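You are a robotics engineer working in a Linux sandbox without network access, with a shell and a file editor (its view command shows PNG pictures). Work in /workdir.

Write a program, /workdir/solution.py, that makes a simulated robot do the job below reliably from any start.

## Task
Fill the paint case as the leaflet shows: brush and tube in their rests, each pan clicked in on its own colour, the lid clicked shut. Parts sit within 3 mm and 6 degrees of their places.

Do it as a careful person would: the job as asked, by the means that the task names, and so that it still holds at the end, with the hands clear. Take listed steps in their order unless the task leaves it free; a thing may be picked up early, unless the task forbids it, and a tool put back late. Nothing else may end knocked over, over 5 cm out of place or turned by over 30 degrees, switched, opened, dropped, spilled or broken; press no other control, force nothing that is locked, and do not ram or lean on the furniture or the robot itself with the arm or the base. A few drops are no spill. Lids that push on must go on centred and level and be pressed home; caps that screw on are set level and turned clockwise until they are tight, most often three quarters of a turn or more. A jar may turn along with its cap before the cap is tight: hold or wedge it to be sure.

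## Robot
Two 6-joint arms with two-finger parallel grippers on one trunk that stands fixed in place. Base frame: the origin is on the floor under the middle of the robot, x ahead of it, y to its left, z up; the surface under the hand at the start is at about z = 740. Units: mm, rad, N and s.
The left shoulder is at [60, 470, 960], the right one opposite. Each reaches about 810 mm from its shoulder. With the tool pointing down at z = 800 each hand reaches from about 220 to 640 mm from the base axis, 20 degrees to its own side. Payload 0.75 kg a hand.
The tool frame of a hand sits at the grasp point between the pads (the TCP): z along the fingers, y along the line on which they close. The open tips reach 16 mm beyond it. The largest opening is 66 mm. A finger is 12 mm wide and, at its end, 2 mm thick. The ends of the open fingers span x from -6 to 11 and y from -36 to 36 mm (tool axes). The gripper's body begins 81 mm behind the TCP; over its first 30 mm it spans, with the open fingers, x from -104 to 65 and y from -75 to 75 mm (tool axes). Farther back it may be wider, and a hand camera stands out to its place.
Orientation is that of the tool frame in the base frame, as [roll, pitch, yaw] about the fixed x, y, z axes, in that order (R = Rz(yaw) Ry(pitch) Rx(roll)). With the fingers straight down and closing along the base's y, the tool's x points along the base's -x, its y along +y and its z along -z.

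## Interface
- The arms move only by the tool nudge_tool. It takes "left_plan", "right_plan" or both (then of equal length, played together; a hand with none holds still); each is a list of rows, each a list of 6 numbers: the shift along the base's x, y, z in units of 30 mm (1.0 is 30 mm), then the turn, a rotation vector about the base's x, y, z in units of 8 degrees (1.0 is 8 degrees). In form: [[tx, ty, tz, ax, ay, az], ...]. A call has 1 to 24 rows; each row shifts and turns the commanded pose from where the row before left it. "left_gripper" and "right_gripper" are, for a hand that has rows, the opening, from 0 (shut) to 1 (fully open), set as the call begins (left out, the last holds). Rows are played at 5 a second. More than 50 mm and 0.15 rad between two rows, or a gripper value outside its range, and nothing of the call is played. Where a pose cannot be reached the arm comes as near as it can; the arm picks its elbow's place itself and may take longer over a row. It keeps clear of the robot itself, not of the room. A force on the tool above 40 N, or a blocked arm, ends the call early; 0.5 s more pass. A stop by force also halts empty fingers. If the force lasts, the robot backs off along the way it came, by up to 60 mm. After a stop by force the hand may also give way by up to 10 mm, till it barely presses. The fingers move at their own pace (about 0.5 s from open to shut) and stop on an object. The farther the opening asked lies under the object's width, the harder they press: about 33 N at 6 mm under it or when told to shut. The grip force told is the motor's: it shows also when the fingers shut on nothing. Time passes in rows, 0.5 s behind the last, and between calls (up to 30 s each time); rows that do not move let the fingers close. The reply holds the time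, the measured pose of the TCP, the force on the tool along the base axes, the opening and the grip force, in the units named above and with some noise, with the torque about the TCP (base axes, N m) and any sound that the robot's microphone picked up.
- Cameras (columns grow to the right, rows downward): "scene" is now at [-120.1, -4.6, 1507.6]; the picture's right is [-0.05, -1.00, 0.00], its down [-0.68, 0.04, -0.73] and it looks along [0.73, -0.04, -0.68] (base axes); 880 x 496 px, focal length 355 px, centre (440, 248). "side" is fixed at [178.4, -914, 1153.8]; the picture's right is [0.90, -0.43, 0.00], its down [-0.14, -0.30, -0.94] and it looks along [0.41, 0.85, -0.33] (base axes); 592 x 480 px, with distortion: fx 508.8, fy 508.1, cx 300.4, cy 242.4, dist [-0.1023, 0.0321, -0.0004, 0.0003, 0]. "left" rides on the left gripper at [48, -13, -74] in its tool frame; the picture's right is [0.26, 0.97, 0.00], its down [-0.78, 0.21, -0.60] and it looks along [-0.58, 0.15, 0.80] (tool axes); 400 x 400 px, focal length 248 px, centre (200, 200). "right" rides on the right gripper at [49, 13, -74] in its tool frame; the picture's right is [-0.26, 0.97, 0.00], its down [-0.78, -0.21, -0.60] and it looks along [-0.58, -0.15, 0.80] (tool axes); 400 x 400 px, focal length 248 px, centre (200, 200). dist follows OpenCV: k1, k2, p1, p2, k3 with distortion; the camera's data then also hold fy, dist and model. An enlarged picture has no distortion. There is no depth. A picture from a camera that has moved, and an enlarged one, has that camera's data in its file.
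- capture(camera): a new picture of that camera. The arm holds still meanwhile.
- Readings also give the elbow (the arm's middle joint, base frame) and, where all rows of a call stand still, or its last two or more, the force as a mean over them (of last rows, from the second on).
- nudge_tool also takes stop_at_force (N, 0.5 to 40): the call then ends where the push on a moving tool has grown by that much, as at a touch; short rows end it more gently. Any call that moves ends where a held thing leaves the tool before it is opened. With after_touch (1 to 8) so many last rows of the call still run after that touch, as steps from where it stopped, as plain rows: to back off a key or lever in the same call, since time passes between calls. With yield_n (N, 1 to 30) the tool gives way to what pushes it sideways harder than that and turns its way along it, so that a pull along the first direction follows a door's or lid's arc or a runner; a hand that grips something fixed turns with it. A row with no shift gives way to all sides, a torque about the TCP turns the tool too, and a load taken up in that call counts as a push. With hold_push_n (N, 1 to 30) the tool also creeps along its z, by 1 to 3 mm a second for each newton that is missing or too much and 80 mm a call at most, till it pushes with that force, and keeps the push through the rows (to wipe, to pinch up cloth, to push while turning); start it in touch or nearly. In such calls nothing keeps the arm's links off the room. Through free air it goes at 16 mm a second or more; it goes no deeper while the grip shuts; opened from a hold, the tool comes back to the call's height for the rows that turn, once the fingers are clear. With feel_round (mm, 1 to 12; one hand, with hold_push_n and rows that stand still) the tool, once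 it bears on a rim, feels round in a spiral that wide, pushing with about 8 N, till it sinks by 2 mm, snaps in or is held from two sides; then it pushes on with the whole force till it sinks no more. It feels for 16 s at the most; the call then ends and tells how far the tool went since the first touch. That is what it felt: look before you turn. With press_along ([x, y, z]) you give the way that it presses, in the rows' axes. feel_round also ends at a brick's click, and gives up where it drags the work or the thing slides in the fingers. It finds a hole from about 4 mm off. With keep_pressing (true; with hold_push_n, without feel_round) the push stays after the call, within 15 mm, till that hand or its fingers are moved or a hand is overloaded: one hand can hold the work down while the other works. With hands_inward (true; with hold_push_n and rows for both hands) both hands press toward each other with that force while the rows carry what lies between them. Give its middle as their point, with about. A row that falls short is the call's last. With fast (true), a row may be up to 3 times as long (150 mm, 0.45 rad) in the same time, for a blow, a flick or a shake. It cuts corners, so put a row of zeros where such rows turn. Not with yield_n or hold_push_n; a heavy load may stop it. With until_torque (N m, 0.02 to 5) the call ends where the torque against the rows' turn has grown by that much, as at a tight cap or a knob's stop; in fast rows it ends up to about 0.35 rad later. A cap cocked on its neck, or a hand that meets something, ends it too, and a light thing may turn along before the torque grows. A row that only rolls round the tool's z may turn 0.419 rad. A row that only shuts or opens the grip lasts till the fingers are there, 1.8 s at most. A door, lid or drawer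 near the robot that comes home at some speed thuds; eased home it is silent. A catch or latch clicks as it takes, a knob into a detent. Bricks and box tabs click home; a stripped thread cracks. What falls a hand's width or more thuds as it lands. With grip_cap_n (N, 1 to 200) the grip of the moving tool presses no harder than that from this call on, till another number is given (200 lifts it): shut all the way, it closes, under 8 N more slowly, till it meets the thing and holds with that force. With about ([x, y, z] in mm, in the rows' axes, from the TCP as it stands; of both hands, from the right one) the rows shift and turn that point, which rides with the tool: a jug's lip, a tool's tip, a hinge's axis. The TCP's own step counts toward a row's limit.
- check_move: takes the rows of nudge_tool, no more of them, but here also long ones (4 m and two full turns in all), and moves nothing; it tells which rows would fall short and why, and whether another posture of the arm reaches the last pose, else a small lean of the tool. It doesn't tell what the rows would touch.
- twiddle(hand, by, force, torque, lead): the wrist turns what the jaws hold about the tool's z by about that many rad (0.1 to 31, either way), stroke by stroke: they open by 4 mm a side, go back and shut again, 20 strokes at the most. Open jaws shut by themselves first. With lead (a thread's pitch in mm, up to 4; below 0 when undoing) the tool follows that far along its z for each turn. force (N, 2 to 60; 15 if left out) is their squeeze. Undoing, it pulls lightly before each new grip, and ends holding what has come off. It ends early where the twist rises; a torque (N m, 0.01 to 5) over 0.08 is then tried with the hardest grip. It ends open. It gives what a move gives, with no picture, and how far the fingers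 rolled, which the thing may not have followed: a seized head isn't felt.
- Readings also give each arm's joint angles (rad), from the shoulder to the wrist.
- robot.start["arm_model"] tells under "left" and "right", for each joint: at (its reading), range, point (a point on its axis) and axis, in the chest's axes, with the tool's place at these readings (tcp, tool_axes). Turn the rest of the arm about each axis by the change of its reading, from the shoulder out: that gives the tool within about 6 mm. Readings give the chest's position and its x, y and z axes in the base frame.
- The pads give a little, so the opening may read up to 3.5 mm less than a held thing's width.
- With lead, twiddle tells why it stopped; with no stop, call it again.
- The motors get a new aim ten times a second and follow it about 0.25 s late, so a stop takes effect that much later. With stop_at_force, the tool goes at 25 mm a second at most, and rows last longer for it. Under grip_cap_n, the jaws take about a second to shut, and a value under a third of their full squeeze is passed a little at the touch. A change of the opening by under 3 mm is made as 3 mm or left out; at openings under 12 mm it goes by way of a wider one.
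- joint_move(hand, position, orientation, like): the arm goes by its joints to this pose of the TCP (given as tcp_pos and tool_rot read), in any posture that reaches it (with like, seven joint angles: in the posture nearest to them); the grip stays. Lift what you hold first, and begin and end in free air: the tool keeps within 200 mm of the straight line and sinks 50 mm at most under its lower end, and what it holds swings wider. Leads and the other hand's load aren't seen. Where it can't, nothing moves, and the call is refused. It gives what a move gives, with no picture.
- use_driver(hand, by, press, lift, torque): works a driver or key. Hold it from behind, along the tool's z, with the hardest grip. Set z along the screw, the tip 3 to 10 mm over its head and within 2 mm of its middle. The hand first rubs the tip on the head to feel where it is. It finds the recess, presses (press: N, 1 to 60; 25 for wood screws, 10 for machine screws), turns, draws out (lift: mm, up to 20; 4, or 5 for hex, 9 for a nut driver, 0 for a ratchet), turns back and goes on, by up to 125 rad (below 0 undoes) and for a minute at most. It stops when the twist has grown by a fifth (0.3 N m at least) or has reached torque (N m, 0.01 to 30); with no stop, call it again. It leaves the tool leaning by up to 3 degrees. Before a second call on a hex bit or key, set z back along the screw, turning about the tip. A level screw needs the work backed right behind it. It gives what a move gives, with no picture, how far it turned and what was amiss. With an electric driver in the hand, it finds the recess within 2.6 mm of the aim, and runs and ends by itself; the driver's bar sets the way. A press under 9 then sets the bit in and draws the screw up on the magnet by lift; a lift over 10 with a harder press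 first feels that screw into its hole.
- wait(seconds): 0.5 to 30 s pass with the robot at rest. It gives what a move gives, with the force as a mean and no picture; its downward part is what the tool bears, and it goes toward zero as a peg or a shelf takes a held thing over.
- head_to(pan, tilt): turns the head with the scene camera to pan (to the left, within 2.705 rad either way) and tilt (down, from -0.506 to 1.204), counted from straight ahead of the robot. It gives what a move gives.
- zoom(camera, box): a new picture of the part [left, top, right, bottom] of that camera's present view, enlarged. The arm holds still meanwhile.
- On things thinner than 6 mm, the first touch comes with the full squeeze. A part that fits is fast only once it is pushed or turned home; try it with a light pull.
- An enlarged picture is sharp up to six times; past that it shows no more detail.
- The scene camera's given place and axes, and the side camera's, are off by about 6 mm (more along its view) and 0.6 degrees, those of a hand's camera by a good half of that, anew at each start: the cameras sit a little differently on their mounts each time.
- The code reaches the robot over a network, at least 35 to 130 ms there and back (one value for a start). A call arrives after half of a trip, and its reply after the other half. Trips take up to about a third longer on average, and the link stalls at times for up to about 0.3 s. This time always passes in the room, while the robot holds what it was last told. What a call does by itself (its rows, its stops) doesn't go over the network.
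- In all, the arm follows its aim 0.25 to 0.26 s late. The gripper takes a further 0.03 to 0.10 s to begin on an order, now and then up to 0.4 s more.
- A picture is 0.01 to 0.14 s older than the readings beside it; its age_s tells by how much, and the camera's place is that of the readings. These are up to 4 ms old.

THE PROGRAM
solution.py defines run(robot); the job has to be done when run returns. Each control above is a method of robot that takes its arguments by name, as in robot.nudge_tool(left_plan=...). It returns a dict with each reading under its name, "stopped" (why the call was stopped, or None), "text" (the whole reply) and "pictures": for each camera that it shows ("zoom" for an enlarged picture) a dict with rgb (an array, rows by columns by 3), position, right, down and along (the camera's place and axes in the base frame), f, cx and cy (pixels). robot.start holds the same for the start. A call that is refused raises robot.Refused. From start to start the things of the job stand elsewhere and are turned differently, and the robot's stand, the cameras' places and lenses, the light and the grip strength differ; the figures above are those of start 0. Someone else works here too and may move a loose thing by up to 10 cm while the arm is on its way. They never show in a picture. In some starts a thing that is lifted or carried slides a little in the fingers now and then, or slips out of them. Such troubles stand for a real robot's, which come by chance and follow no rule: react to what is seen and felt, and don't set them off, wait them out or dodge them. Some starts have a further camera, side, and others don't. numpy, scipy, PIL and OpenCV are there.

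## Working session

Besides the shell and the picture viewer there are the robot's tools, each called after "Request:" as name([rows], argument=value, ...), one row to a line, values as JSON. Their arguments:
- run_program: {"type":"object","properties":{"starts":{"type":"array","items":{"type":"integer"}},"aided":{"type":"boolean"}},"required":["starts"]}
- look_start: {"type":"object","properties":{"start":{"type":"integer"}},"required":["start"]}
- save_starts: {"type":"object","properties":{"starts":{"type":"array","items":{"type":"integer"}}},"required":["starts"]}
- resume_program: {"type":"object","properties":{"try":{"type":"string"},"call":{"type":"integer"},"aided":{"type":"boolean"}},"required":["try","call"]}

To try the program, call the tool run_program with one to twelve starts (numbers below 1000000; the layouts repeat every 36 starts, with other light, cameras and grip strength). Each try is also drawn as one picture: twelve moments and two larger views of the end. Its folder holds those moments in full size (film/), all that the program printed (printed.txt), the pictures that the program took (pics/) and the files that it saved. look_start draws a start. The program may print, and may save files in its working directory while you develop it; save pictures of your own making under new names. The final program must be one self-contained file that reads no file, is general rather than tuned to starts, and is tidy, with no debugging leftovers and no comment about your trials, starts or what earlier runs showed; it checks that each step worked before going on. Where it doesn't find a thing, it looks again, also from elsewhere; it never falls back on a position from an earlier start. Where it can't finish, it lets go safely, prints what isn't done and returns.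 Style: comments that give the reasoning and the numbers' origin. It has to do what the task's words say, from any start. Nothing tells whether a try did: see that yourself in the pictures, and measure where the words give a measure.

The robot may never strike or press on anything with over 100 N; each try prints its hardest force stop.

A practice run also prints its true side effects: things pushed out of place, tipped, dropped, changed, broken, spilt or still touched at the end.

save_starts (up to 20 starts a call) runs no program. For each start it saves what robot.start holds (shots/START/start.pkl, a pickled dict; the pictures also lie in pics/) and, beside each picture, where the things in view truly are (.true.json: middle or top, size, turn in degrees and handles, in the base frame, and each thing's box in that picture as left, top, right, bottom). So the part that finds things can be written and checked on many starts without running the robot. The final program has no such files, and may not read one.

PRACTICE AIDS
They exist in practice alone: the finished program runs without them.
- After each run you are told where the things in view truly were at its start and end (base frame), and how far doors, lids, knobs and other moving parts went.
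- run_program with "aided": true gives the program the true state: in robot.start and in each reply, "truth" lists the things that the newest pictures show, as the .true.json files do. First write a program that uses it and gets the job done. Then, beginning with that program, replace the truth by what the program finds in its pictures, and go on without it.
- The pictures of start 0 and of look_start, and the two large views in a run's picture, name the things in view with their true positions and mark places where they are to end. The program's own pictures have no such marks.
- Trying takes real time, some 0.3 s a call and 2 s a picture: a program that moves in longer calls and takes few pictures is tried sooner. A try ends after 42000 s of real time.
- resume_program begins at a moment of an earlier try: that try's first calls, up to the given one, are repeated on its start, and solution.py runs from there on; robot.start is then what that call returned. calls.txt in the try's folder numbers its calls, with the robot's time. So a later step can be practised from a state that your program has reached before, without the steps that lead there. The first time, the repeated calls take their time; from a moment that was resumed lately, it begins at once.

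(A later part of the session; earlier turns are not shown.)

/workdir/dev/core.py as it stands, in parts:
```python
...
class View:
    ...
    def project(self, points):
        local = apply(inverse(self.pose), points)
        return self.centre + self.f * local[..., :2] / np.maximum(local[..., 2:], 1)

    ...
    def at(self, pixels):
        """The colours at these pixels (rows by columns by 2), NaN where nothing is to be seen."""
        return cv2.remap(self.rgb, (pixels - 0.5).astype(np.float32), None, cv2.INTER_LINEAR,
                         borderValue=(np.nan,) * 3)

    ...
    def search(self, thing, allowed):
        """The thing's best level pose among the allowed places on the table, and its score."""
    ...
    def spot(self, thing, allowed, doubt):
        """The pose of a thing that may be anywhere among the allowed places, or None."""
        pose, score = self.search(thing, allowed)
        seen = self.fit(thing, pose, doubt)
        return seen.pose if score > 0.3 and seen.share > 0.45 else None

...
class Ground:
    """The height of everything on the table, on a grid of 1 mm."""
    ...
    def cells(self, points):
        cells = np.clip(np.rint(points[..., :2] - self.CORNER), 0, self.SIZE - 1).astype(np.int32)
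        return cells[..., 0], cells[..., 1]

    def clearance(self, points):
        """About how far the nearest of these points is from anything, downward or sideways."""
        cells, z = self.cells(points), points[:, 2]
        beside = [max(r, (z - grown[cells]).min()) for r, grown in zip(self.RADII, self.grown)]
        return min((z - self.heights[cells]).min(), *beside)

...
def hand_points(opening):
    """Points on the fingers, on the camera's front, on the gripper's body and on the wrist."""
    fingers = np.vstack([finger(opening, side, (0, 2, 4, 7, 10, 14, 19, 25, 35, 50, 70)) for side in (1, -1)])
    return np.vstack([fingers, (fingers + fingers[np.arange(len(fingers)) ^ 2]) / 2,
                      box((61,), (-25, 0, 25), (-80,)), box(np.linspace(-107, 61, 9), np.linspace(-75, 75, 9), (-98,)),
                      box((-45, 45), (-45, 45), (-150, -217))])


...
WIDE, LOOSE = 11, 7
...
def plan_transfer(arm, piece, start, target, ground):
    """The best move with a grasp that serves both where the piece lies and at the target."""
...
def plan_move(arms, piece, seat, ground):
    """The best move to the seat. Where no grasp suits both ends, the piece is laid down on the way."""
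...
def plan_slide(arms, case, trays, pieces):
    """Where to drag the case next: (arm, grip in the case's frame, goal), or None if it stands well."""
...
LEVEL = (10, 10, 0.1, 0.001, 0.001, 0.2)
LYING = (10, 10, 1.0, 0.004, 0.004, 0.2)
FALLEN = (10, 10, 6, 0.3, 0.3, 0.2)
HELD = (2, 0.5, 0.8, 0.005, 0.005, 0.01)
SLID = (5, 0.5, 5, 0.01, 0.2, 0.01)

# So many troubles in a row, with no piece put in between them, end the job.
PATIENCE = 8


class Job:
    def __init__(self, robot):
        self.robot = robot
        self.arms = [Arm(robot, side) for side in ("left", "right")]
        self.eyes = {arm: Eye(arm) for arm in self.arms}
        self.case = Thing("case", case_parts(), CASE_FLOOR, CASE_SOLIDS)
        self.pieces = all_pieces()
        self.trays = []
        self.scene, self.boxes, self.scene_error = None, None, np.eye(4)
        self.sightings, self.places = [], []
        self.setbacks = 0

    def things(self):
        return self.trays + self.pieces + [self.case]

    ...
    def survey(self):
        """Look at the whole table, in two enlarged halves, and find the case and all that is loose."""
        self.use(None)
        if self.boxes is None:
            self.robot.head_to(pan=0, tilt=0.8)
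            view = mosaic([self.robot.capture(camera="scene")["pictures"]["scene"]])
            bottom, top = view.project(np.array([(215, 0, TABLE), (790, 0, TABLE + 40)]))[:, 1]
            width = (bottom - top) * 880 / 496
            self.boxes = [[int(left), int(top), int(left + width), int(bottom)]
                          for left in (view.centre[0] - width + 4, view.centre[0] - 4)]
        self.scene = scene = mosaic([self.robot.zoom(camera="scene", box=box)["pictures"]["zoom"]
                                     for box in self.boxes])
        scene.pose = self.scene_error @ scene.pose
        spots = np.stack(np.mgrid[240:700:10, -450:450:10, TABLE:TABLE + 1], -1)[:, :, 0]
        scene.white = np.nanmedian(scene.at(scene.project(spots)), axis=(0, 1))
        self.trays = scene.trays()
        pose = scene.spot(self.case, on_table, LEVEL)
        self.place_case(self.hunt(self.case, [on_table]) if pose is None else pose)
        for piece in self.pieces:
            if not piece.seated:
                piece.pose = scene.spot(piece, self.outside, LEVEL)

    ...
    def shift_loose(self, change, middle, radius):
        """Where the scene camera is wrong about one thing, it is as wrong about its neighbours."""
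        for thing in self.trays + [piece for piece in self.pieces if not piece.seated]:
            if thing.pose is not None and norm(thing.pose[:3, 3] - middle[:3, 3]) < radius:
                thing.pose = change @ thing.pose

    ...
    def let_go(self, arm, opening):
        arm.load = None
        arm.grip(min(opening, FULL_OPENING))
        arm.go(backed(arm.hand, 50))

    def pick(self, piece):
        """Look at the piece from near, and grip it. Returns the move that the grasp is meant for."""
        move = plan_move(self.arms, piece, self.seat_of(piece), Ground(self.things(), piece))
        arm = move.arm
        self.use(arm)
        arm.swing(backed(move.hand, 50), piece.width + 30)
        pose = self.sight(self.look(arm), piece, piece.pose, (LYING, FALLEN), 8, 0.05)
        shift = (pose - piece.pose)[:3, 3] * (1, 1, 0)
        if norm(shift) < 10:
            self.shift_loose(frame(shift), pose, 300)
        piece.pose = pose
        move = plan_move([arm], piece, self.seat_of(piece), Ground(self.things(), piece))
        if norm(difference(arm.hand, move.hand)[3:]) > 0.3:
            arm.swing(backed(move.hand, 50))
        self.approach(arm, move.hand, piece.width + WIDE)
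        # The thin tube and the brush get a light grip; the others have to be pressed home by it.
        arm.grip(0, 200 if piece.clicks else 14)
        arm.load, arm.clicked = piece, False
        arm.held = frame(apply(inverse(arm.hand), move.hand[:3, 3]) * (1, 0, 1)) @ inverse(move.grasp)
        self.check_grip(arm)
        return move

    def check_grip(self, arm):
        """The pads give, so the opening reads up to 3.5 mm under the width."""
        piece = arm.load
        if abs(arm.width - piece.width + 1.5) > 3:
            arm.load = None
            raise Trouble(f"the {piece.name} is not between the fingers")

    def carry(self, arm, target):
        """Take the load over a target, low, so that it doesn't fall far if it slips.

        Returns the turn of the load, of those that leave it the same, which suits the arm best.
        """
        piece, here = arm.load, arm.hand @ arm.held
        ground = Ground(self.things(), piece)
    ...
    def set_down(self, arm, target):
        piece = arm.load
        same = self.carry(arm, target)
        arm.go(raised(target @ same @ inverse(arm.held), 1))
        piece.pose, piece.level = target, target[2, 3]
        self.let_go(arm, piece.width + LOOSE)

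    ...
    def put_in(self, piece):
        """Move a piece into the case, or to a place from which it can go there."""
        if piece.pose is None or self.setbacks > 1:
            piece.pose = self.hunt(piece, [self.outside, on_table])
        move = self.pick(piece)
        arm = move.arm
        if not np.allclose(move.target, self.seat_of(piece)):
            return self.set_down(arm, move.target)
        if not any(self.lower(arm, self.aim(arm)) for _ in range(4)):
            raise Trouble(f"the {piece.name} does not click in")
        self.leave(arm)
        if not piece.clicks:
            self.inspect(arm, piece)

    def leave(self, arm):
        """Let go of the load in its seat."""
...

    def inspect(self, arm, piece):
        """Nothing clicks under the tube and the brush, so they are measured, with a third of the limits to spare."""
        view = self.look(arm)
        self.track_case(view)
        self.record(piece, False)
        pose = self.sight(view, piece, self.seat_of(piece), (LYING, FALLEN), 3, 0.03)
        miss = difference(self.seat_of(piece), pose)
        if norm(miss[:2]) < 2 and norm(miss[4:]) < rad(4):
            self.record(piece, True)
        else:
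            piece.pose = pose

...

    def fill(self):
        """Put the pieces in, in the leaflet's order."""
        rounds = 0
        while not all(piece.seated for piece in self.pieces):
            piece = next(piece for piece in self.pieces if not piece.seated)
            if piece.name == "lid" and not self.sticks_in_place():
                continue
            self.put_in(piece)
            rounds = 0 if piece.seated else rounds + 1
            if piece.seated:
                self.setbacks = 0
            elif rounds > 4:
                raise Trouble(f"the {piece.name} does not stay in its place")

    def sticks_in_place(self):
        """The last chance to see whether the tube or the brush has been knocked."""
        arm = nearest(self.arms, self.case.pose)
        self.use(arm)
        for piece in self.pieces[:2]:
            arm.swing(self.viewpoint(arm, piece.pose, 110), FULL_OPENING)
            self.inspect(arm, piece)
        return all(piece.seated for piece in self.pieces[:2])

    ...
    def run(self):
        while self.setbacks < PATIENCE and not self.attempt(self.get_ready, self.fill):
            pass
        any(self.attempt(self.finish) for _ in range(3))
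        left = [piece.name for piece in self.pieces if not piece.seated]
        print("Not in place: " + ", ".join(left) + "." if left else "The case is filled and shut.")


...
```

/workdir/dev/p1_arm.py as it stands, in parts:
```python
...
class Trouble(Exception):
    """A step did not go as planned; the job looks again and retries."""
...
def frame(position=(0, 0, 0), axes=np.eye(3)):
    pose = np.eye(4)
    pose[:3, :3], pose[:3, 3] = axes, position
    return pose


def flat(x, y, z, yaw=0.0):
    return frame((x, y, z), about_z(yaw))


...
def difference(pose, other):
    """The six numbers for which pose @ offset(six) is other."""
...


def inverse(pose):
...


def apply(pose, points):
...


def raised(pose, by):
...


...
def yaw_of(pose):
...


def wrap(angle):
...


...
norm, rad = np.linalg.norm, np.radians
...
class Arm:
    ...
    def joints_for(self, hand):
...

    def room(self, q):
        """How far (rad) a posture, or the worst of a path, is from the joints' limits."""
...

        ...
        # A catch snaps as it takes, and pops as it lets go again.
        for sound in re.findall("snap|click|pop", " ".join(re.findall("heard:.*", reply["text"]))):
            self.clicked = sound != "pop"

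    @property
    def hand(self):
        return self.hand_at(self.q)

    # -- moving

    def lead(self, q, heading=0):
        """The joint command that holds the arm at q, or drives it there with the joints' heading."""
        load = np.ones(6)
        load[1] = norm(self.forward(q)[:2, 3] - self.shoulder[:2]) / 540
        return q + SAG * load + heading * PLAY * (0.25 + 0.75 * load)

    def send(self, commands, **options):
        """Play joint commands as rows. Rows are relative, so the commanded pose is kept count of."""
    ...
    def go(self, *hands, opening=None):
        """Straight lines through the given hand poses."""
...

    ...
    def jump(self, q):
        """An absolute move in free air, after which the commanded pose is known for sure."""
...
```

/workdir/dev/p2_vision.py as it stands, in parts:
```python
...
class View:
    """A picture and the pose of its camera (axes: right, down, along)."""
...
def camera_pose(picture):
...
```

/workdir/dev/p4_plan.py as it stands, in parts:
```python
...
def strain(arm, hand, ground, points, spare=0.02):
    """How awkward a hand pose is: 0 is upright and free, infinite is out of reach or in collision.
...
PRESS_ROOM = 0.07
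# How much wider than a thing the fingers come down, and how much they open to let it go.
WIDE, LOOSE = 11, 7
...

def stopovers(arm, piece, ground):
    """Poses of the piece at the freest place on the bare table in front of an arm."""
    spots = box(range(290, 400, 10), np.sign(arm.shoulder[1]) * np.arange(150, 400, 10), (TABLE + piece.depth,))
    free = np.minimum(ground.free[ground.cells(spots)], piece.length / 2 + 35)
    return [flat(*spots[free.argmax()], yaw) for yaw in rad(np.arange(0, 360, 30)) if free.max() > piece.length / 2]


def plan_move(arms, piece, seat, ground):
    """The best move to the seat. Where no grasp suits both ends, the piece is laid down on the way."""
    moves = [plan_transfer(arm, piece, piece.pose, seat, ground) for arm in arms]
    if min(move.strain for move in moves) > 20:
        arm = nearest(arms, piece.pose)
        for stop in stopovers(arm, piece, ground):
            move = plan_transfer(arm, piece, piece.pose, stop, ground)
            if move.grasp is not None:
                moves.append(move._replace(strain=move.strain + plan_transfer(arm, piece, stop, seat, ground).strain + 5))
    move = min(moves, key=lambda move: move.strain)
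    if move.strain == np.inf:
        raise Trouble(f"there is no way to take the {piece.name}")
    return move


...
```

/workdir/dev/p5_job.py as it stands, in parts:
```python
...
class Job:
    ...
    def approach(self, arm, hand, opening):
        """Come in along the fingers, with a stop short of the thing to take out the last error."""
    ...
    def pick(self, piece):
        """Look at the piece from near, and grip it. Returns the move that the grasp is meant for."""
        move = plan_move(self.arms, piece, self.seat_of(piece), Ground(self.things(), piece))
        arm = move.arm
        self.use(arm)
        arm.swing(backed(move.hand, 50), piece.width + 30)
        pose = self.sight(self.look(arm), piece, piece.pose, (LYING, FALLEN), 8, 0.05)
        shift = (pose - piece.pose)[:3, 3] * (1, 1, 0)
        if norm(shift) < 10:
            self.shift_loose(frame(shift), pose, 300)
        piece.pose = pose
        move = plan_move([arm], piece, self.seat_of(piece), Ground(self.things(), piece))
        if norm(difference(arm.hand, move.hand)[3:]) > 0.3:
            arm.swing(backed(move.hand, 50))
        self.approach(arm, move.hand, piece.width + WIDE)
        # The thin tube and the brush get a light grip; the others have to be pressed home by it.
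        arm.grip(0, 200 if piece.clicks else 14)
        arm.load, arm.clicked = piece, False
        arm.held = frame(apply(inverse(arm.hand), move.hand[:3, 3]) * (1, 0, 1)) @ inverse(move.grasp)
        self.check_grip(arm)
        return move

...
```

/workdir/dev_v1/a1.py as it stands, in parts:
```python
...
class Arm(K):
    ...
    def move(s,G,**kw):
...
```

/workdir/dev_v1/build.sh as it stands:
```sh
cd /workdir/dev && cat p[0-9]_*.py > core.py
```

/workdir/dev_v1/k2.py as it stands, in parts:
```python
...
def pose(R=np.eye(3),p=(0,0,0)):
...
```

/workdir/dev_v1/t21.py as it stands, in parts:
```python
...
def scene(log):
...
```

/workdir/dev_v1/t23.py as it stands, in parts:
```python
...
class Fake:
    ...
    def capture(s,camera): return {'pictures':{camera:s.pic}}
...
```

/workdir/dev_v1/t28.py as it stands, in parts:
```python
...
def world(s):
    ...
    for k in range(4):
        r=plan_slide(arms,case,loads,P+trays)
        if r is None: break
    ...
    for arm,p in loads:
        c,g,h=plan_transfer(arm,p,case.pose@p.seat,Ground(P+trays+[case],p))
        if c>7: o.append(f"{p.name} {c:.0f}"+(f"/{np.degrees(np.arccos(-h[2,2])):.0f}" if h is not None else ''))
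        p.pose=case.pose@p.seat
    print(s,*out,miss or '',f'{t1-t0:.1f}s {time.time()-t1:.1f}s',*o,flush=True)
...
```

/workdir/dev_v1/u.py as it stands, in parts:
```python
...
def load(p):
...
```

```bash
cd /workdir && python - <<'EOF'
p='dev/p5_job.py'; s=open(p).read()
s=s.replace('''        self.check_grip(arm)
        return move

    def check_grip(self, arm):
        """The pads give, so the opening reads up to 3.5 mm under the width."""
        piece = arm.load
        if abs(arm.width - piece.width + 1.5) > 3:
            arm.load = None
            raise Trouble(f"the {piece.name} is not between the fingers")
''','''        if not arm.holds():
            raise Trouble(f"the fingers missed the {piece.name}")
        return move
''')
s=s.replace('''                    self.check_grip(arm)
                    return inverse''','''                    if not arm.holds():
                        raise Trouble(f"the {piece.name} has slipped out")
                    return inverse''')
s=s.replace('''            piece = arm.load
            if piece is not None and arm.clicked:
                self.leave(arm)
            elif piece is not None:
                self.check_grip(arm)
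                arm.go(raised(arm.hand, 20))
                arm.jump(arm.lead(arm.q))
                self.set_down(arm, piece.pose)
            elif arm.command is not None and not arm.parked:
                self.let_go(arm, arm.width + LOOSE)
''','''            try:
                if arm.holds() and arm.clicked:
                    self.leave(arm)
                elif arm.holds():
                    arm.go(raised(arm.hand, 20))
                    arm.jump(arm.lead(arm.q))
                    self.set_down(arm, arm.load.pose)
                elif arm.command is not None and not arm.parked:
                    self.let_go(arm, arm.width + LOOSE)
            finally:
                arm.load = None
''')
s=s.replace('''            self.inspect(arm, piece)

    def leave''','''            self.inspect(arm, piece, 0.6)

    def leave''')
s=s.replace('''    def inspect(self, arm, piece):
        """Nothing clicks under the tube and the brush, so they are measured, with a third of the limits to spare."""''','''    def inspect(self, arm, piece, share):
        """Nothing clicks under the tube and the brush: measure them against a share of the 3 mm and 6 degrees."""''')
s=s.replace("if norm(miss[:2]) < 2 and norm(miss[4:]) < rad(4):","if norm(miss[:2]) < 3 * share and norm(miss[4:]) < rad(6) * share:")
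s=s.replace('''            self.inspect(arm, piece)
        return all''','''            self.inspect(arm, piece, 0.85)
        return all''')
a=s.index("    def fill(self)"); b=s.index("    def sticks_in_place")
s=s[:a]+'''    def fill(self):
        """Put the pieces in, in the leaflet's order."""
        while self.left() and self.moves < MOVES:
            self.moves += 1
            piece = self.left()[0]
            if piece.name != "lid" or self.sticks_in_place():
                self.put_in(piece)
            if piece.seated:
                self.setbacks = 0

    def left(self):
        return [piece for piece in self.pieces if not piece.seated]

'''+s[b:]
s=s.replace("        self.setbacks = 0\n\n    def things","        self.moves, self.setbacks = 0, 0\n\n    def things")
s=s.replace('''# So many troubles in a row, with no piece put in between them, end the job.
PATIENCE = 8
''','''# The job is given up after so many setbacks in a row, or after three moves for each of its pieces.
PATIENCE, MOVES = 8, 45
''')
s=s.replace('''left = [piece.name for piece in self.pieces if not piece.seated]''','''left = [piece.name for piece in self.left()]''')
s=s.replace("for thing in self.trays + [piece for piece in self.pieces if not piece.seated]:","for thing in self.trays + self.left():")
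s=s.replace('''        for piece in self.pieces:
            if not piece.seated:
                piece.pose = scene.spot(piece, self.outside, LEVEL)''','''        for piece in self.left():
            piece.pose = scene.spot(piece, self.outside, LEVEL)''')
open(p,'w').write(s)
p='dev/p1_arm.py'; s=open(p).read()
s=s.replace('''    # -- moving
''','''    def holds(self):
        """Whether the load is between the fingers. The pads give, so they read up to 3.5 mm under its width."""
        return self.load is not None and abs(self.width - self.load.width + 1.5) < 3

    # -- moving
''')
open(p,'w').write(s)
EOF
cat > dev/harness.py <<'EOF'
"""Dev only: logs what the job does without touching its code."""
import sys,time,pickle,traceback,os,re,builtins
sys.path.insert(0,'/workdir/dev')
import core
from core import *
np.set_printoptions(precision=1,suppress=True,linewidth=200)
NAMES={'tube':'paint tube','brush':'short brush','lid':'case lid','case':'paint case'}
LOG=open('log.txt','w'); S={'truth':{},'all':{},'n':0,'t':0,'k':0,'job':None,'brief':[]}
def log(*a): print(S['n'],*a,file=LOG,flush=True)
def brief(*a): S['brief'].append(' '.join(map(str,a))); log('##',*a)
def truth(name,key='truth'): return S[key].get(NAMES.get(name,name+' paint pan'))
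class Spy:
    def __init__(s,r): s._r=r; s.start=r.start; s.Refused=r.Refused
    def __getattr__(s,k):
        def f(**kw):
            S['n']+=1; o=getattr(s._r,k)(**kw); S['t']=o.get('time_s',S['t'])
            if o.get('truth'): S['truth']={t['name']:t for t in o['truth']}; S['all'].update(S['truth'])
            snd=[l for l in o['text'].split('\n') if re.search('sound|click|thud|heard|short|felt|left the',l,re.I)]
            if (snd and k!='check_move') or o.get('stopped'): log('   REPLY',k,o.get('stopped'),snd)
            if any(re.search('thud|pop',l) for l in snd): brief('SOUND',S['n'],snd)
            return o
        return f
def draw(im,V,t,pose,z,col):
    for c,_ in t.parts: cv2.polylines(im,[(cv2.convexHull(V.project(apply(pose,c)).astype(np.float32))*z*16-8).astype(np.int32)],True,col,1,cv2.LINE_AA,4)
def hook(cls,name,after=None,before=None):
    f=getattr(cls,name)
    def g(*a,**k):
        if before: before(*a,**k)
        r=f(*a,**k)
        if after: after(r,*a,**k)
        return r
    setattr(cls,name,g)
def located(r,V,t,exp,doubt,*a,**k):
    tr=truth(t.name); d=difference(exp,r.pose); kind=[n for n in 'LEVEL LYING FALLEN HELD SLID'.split() if getattr(core,n) is doubt]
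    log(' locate',t.name,*kind,f'share {r.share:.2f} n {r.count} moved',d[:3],np.degrees(d[3:]),'at',r.pose[:3,3],round(np.degrees(yaw_of(r.pose)),1),'true',tr and (tr['centre'],tr['yaw'],tr['tilt']))
    os.makedirs('ov',exist_ok=True)
    if kind!=['FALLEN'] and kind!=['SLID']: pickle.dump((V.pose,V.white,V.f,V.centre,exp,tr,[c for _,c in t.parts],S['job'].case.pose),open(f"ov/{S['n']:03d}_{t.name}.pkl",'wb')); cv2.imwrite(f"ov/{S['n']:03d}_{t.name}.png",np.nan_to_num(V.rgb,nan=0)[...,::-1].astype(np.uint8))
    z=2 if V.rgb.shape[1]<500 else 1
    im=cv2.resize(np.nan_to_num(V.rgb,nan=128)[...,::-1].astype(np.uint8),None,fx=z,fy=z); draw(im,V,t,r.pose,z,(255,0,255)); cv2.imwrite(f"ov/{S['n']:03d}_{t.name}_{''.join(kind)}.jpg",im)
def surveyed(r,J):
    log('== survey',{t.name:None if t.pose is None else t.pose[:2,3].round().astype(int).tolist() for t in J.things() if not getattr(t,'seated',0)})
    log('   off',{t.name:round(norm(t.pose[:2,3]-truth(t.name,'all')['centre'][:2])) for t in J.things() if t.pose is not None and truth(t.name,'all') and not getattr(t,'seated',0)})
def verdict(R,J):
    R.capture(camera='scene'); c=truth('case','all')
    if not c: return
    C=flat(*c['centre'][:2],746,rad(c['yaw'])); bad=[]; rods=[]
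    for p in J.pieces:
        t=truth(p.name,'all'); d=apply(inverse(C@p.seat),np.array(t['centre'],float))-(0,0,19*(p.name=='lid'))
        if not p.clicks: rods.append(f"{p.name} {d} {wrap(rad(t['yaw']-c['yaw']))*57.3:.0f}")
        if norm(d[:2])>3 or abs(d[2])>1: bad.append(f"{p.name} {d}")
    S['brief'].insert(0,f"VERDICT {bad or 'ok'} {rods}"); log(S['brief'][0])
def install():
    hook(View,'locate',located)
    hook(View,'spot',lambda r,V,t,*a:V.rgb.shape[1]<500 and log(' spot',t.name,None if r is None else r[:3,3],(truth(t.name) or {}).get('centre')))
    hook(Arm,'settle',lambda r,A,h,w:log(' settle',A.side,f'{r:.1f}',A.hand[:3,3]-h[:3,3],'F',A.force if hasattr(A,'force') else '','lean',round(np.degrees(np.arccos(-h[2,2]))),'at',h[:3,3]))
    hook(Arm,'take',lambda r,A,o:setattr(A,'force',np.array(o[A.side+'_ft_force'])))
    hook(Arm,'press',lambda r,A,h,f:log('  press',f,A.hand[:3,3]-h[:3,3],A.force,A.width))
    hook(Arm,'grip',lambda r,A,o,*a,**k:log(' grip',A.side,o,'->',A.width,'F',A.force))
    hook(core,'calibrate',lambda r,E,*a:log(' calib',round(r[1],1),[e.arm.errors*1e3 for e in E],r[0][-1][:2,3],(truth('case') or {}).get('centre')))
    hook(core,'plan_slide',lambda r,*a:log(' slide',r and (r[0].side,r[1][:3,3],r[2][:3,3],round(np.degrees(yaw_of(r[2]))))))
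    hook(core,'plan_move',lambda r,*a:log(' move',r.arm.side,round(r.strain,1),r.target[:3,3]))
    hook(Job,'put_in',before=lambda J,p:log('== put_in',p.name,'t',S['t']))
    hook(Job,'lower',lambda r,J,A,h:log(' lower',A.load.name,r,A.hand[:3,3]-h[:3,3],A.force))
    hook(Job,'inspect',lambda r,J,A,p,s:log(' inspect',p.name,p.seated))
    hook(Job,'survey',surveyed)
    core.print=lambda m:brief(S['n'],m)
def main(robot,body=None):
    install(); t0=time.time(); R=Spy(robot)
    try:
        S['job']=J=Job(R); (body or Job.run)(J); verdict(R,J)
    except Exception: log(traceback.format_exc()); brief('EXC',traceback.format_exc()[-300:])
    print(*S['brief'][:14],f"calls {S['n']} sim {S['t']:.0f}s real {time.time()-t0:.0f}s",sep='\n')
EOF
cat > dev/sol_job.py <<'EOF'
import sys; sys.path.insert(0,'/workdir/dev')
from harness import *
def run(robot): main(robot)
EOF
cp dev/sol_job.py solution.py; sh dev/build.sh
python - <<'EOF'
s=open('/workdir/dev/t28.py').read()
s=s.replace("plan_slide(arms,case,loads,P+trays)","plan_slide(arms,case,trays,P)")
s=s.replace("""        c,g,h=plan_transfer(arm,p,case.pose@p.seat,Ground(P+trays+[case],p))
        if c>7: o.append(f"{p.name} {c:.0f}"+(f"/{np.degrees(np.arccos(-h[2,2])):.0f}" if h is not None else ''))
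""","""        try: m=plan_move(arms,p,case.pose@p.seat,Ground(P+trays+[case],p))
        except Trouble: o.append(p.name+' NONE'); continue
        stop=not np.allclose(m.target,case.pose@p.seat)
        if m.strain>9 or stop: o.append(f"{p.name} {m.strain:.0f}/{np.degrees(np.arccos(-m.hand[2,2])):.0f}"+' STOP'*stop)
""")
open('/workdir/dev/t28.py','w').write(s)
EOF
python -m pyflakes dev/core.py 2>/dev/null; (python dev/t28.py $(seq 0 17) > /tmp/a.txt &  python dev/t28.py $(seq 18 35) > /tmp/b.txt; wait); cat /tmp/a.txt /tmp/b.txt | cut -c1-170
```

```text
0 237 r44/15>(364,6,-130,d-80)=4.4  0.3s 1.2s
1 135 l-4/15>(352,6,76,d90)=3.5  0.2s 1.3s grey 9/40
2 220 r-4/0>(376,-54,-4,d-40)=32.1  0.4s 1.3s tube 11/25
3 144 r44/0>(388,-6,167,d10)=9.6  0.2s 1.6s
4 70 r44/0>(388,18,-179,d0)=5.1  0.2s 1.5s tube NONE
5 108 r44/15>(388,6,-144,d-60)=2.8  0.2s 1.3s
6 360 r44/8>(376,-54,7,d90)=27.6 r44/0>(376,-18,-3,d-10)=17.1  0.5s 1.3s tube 11/29
7 46 l44/0>(388,6,-143,d30)=2.8  0.2s 1.3s
8 151 l-73/8>(364,6,66,d90)=4.7  0.2s 1.6s tube NONE
9 226 r44/20>(376,6,5,d50)=11.3  0.2s 1.7s tube NONE
10 156 r44/25>(388,6,-145,d20)=2.7  0.2s 1.3s
11 170 r-4/30>(376,-6,15,d20)=9.9  0.2s 1.3s
12 251 r-4/0>(340,18,-74,d-80)=8.4 r44/0>(328,30,-84,d-10)=6.0  0.3s 1.4s
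13 242 l-4/35>(340,18,88,d60)=2.1  0.2s 1.3s
14 277 r44/15>(376,-6,18,d90)=9.3  0.2s 1.2s
15 71 r44/0>(388,6,-157,d10)=3.2  0.2s 1.2s
16 115 l-4/25>(376,-6,40,d30)=5.9 l44/0>(340,6,80,d40)=3.0  0.3s 1.4s tube NONE
17 148 r-4/30>(340,6,93,d-10)=2.5  0.2s 1.2s
18 257 r44/20>(328,-30,-102,d-20)=16.3 r44/0>(340,-30,-102,d0)=13.7  0.5s 1.3s
19 127 r44/8>(340,-18,-102,d-10)=10.2  0.2s 1.3s
20 241 r-73/0>(376,-30,-2,d-30)=20.6 r44/0>(328,-6,-72,d-70)=18.2 r44/0>(316,30,-82,d-10)=14.7  0.6s 2.1s tube 9/10 STOP
21 120 r44/15>(388,-6,-144,d-90)=4.0  0.2s 1.3s
22 162 r44/0>(340,-66,-107,d-30)=29.7 r44/0>(328,-54,-107,d0)=26.2  0.6s 1.2s tube 10/25
23 254 r44/8>(388,18,-178,d20)=5.0  0.2s 1.3s
24 133 l44/25>(340,18,94,d10)=2.0  0.2s 1.3s
25 214 r-73/0>(340,-18,87,d60)=6.1  0.2s 1.2s
26 116 r-4/8>(328,18,-81,d-80)=8.2  0.2s 1.2s
27 231 r-4/20>(376,6,9,d30)=10.5 l44/0>(328,30,-81,d-90)=7.3  0.3s 1.2s
28 225 r-73/15>(340,30,85,d60)=3.3  0.2s 1.2s tube 17/27
29 84 l44/0>(340,18,89,d-60)=2.1  0.2s 1.2s
30 191 r-4/30>(352,-6,69,d90)=5.0 l44/0>(340,6,89,d20)=2.4  0.3s 1.5s tube NONE
31 154 r-4/15>(376,-30,0,d0)=19.9 r44/0>(328,6,-80,d-80)=10.5  0.4s 1.2s
32 68 l44/0>(340,18,92,d-20)=2.1  0.2s 1.2s
33 298 r44/0>(364,18,125,d-90)=6.4 r44/8>(340,18,95,d-30)=2.0  0.3s 1.3s tube NONE
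34 116 l44/20>(388,6,-146,d30)=2.7  0.2s 1.2s
35 160 l44/35>(340,-18,85,d20)=6.1  0.2s 1.2s
```

```bash
cd /workdir && cat > dev/t31.py <<'EOF'
import sys; sys.path.insert(0,'/workdir/dev')
from t28 import *
ims=[]
for s in (4,8,9,16,30,33):
    arms,P,case,trays=world(s); P=[p for p in P if p.pose is not None]; t=P[0]; G=Ground(P+trays+[case],t); A=arms[0]
    best=(-9,); pts=hand_points(t.width+WIDE)
    for g in t.grasps:
        for same in t.turns:
            h=t.pose@same@g; r=A.room(A.joints_for(h))
            if r>0.02: best=max(best,(round(float(G.clearance(apply(h,pts))),1),round(np.degrees(np.arccos(-h[2,2])))))
    print(s,t.pose[:3,3],round(np.degrees(yaw_of(t.pose))),'dist',round(norm(t.pose[:2,3]-A.shoulder[:2])),'best gap',best,'in tray',apply(inverse(trays[0].pose),t.pose[:3,3]))
    H=Ground(P+trays+[case]).heights; i,j=G.cells(t.pose[:3,3]); im=np.clip((H[i-70:i+70,j-70:j+70]-735)*9,0,255).astype(np.uint8)[::-1,::-1]
    st=pickle.load(open(f'/workdir/shots/{s}/start.pkl','rb')); p=st['pictures']['scene']; V=View(p['rgb'],p['f'],(p['cx'],p['cy']),camera_pose(p))
    g=np.stack(np.meshgrid(np.linspace(70,-70,280),np.linspace(70,-70,280),indexing='ij'),-1); g=np.dstack([g,0*g[...,0]])+t.pose[:3,3]
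    ims.append(np.vstack([cv2.cvtColor(cv2.resize(im,(280,280)),cv2.COLOR_GRAY2BGR),np.nan_to_num(V.at(V.project(g)))[...,::-1].astype(np.uint8)]))
cv2.imwrite('/workdir/pics/a.png',np.hstack(ims))
EOF
python dev/t31.py
```

```text
4 [516. 127. 751.] 0 dist 571 best gap (-1.5, 20) in tray [ -25.  -122.3    7. ]
8 [604. 228. 751.] -8 dist 595 best gap (-1.4, 21) in tray [  86.2 -118.4    7. ]
9 [468. 126. 751.] 8 dist 534 best gap (0.1, 22) in tray [ -62.9 -117.7    7. ]
16 [632. 223. 751.] -1 dist 623 best gap (-1.8, 25) in tray [  87.  -125.5    7. ]
30 [600. 177. 751.] -172 dist 614 best gap (-1.5, 20) in tray [  54.1 -121.8    7. ]
33 [701. 147. 751.] 4 dist 718 best gap (-2.0, 42) in tray [106.  -51.5   7. ]
```

View /workdir/pics/a.png

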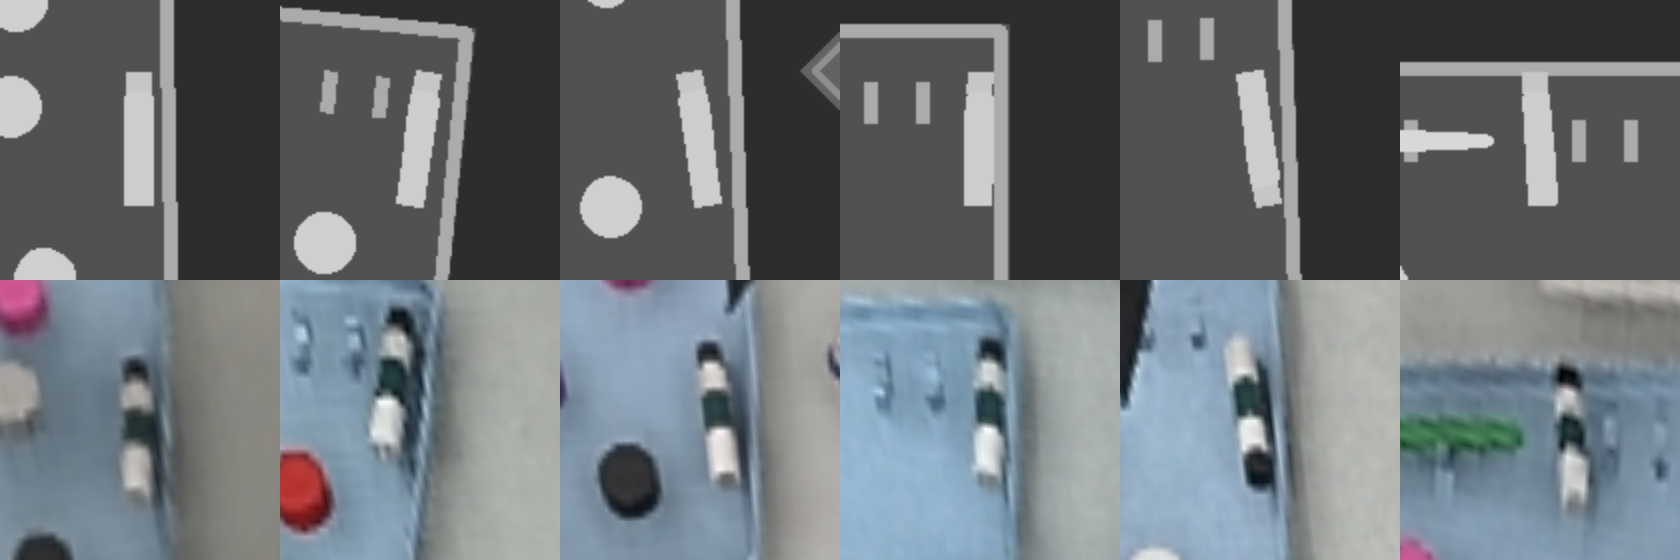

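```bash
cd /workdir && python - <<'EOF'
p='dev/p4_plan.py'; s=open(p).read()
a=s.index("# How much wider than a thing"); b=s.index("def stopovers")
s=s[:a]+'''# How much wider than a thing the fingers open to let it go.
LOOSE = 7
# Ways for the fingers to come down round a thing, as (strain, how much wider they are, how far to
# one side, how far their sloping backs may brush past something). Beside a rim, one finger has to
# slip down 1 mm from the thing.
ENTRIES = [(0, 11, 0, 0)] + [(8 + 4 * brush, 7, side, brush) for brush in (0, 2, 5) for side in (2.5, -2.5)]

# Taking a piece with a grasp (a hand pose in its frame), at a hand pose and an opening, to a target.
Move = namedtuple("Move", "strain arm grasp hand opening target")


def ranked(arm, piece, pose, grasp, ground, opening, spare):
    """The ways to hold a piece at a pose with a grasp, best first, as (strain, hand pose)."""
    points = hand_points(opening)
    hands = [pose @ same @ grasp for same in piece.turns]
    ways = [(strain(arm, hand, ground, points, spare), hand) for hand in hands]
    return sorted((way for way in ways if way[0] < np.inf), key=lambda way: way[0])


def plan_transfer(arm, piece, start, target, ground):
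    """The best move with a grasp that serves both where the piece lies and at the target."""
    best = Move(np.inf, arm, None, None, None, target)
    puts = [(put, grasp) for grasp in piece.grasps
            for put, _ in ranked(arm, piece, target, grasp, ground, piece.width + LOOSE, PRESS_ROOM)[:1]]
    for extra, wider, side, brush in ENTRIES:
        for put, grasp in puts:
            if extra + put < best.strain:
                for take, hand in ranked(arm, piece, start, grasp @ frame((0, side, 0)), ground,
                                         piece.width + wider - 2 * brush, 0.02)[:1]:
                    if extra + put + take < best.strain:
                        best = Move(extra + put + take, arm, grasp, hand, piece.width + wider, target)
    return best


'''+s[b:]
s=s.replace('''                moves.append(move._replace(strain=move.strain + plan_transfer(arm, piece, stop, seat, ground).strain + 5))
''','''                onward = plan_transfer(arm, piece, stop, seat, ground)
                moves.append(move._replace(strain=move.strain + onward.strain + 5))
''')
open(p,'w').write(s)
p='dev/p5_job.py'; s=open(p).read()
s=s.replace("self.approach(arm, move.hand, piece.width + WIDE)","self.approach(arm, move.hand, move.opening)")
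open(p,'w').write(s)
EOF
sh dev/build.sh; sed -i 's/+. STOP.\*stop)/+" STOP"*stop+f" open {m.opening}")/' dev/t28.py; python dev/t28.py 4 8 9 16 20 28 30 33 2 6 | cut -c1-170
```

```text
4 70 r44/0>(388,18,-179,d0)=5.1  0.2s 2.2s tube 18/5 open 21
8 151 l-73/8>(364,6,66,d90)=4.7  0.2s 2.2s tube 13/8 open 21
9 226 r44/20>(376,6,5,d50)=11.3  0.2s 2.2s tube 10/5 open 21
16 115 l-4/25>(376,-6,40,d30)=5.9 l44/0>(340,6,80,d40)=3.0  0.2s 4.1s tube 36/13 open 21
20 241 r-73/0>(376,-30,-2,d-30)=20.6 r44/0>(328,-6,-72,d-70)=18.2 r44/0>(316,30,-82,d-10)=14.7  0.5s 3.0s tube 9/10 STOP open 25
28 225 r-73/15>(340,30,85,d60)=3.3  0.2s 2.3s tube 16/31 open 21
30 191 r-4/30>(352,-6,69,d90)=5.0 l44/0>(340,6,89,d20)=2.4  0.3s 3.7s tube 23/10 open 21
33 298 r44/0>(364,18,125,d-90)=6.4 r44/8>(340,18,95,d-30)=2.0  0.2s 3.7s tube 54/40 open 21
2 220 r-4/0>(376,-54,-4,d-40)=32.1  0.4s 2.2s tube 11/25 open 25
6 360 r44/8>(376,-54,7,d90)=27.6 r44/0>(376,-18,-3,d-10)=17.1  0.4s 2.2s tube 11/29 open 25
```

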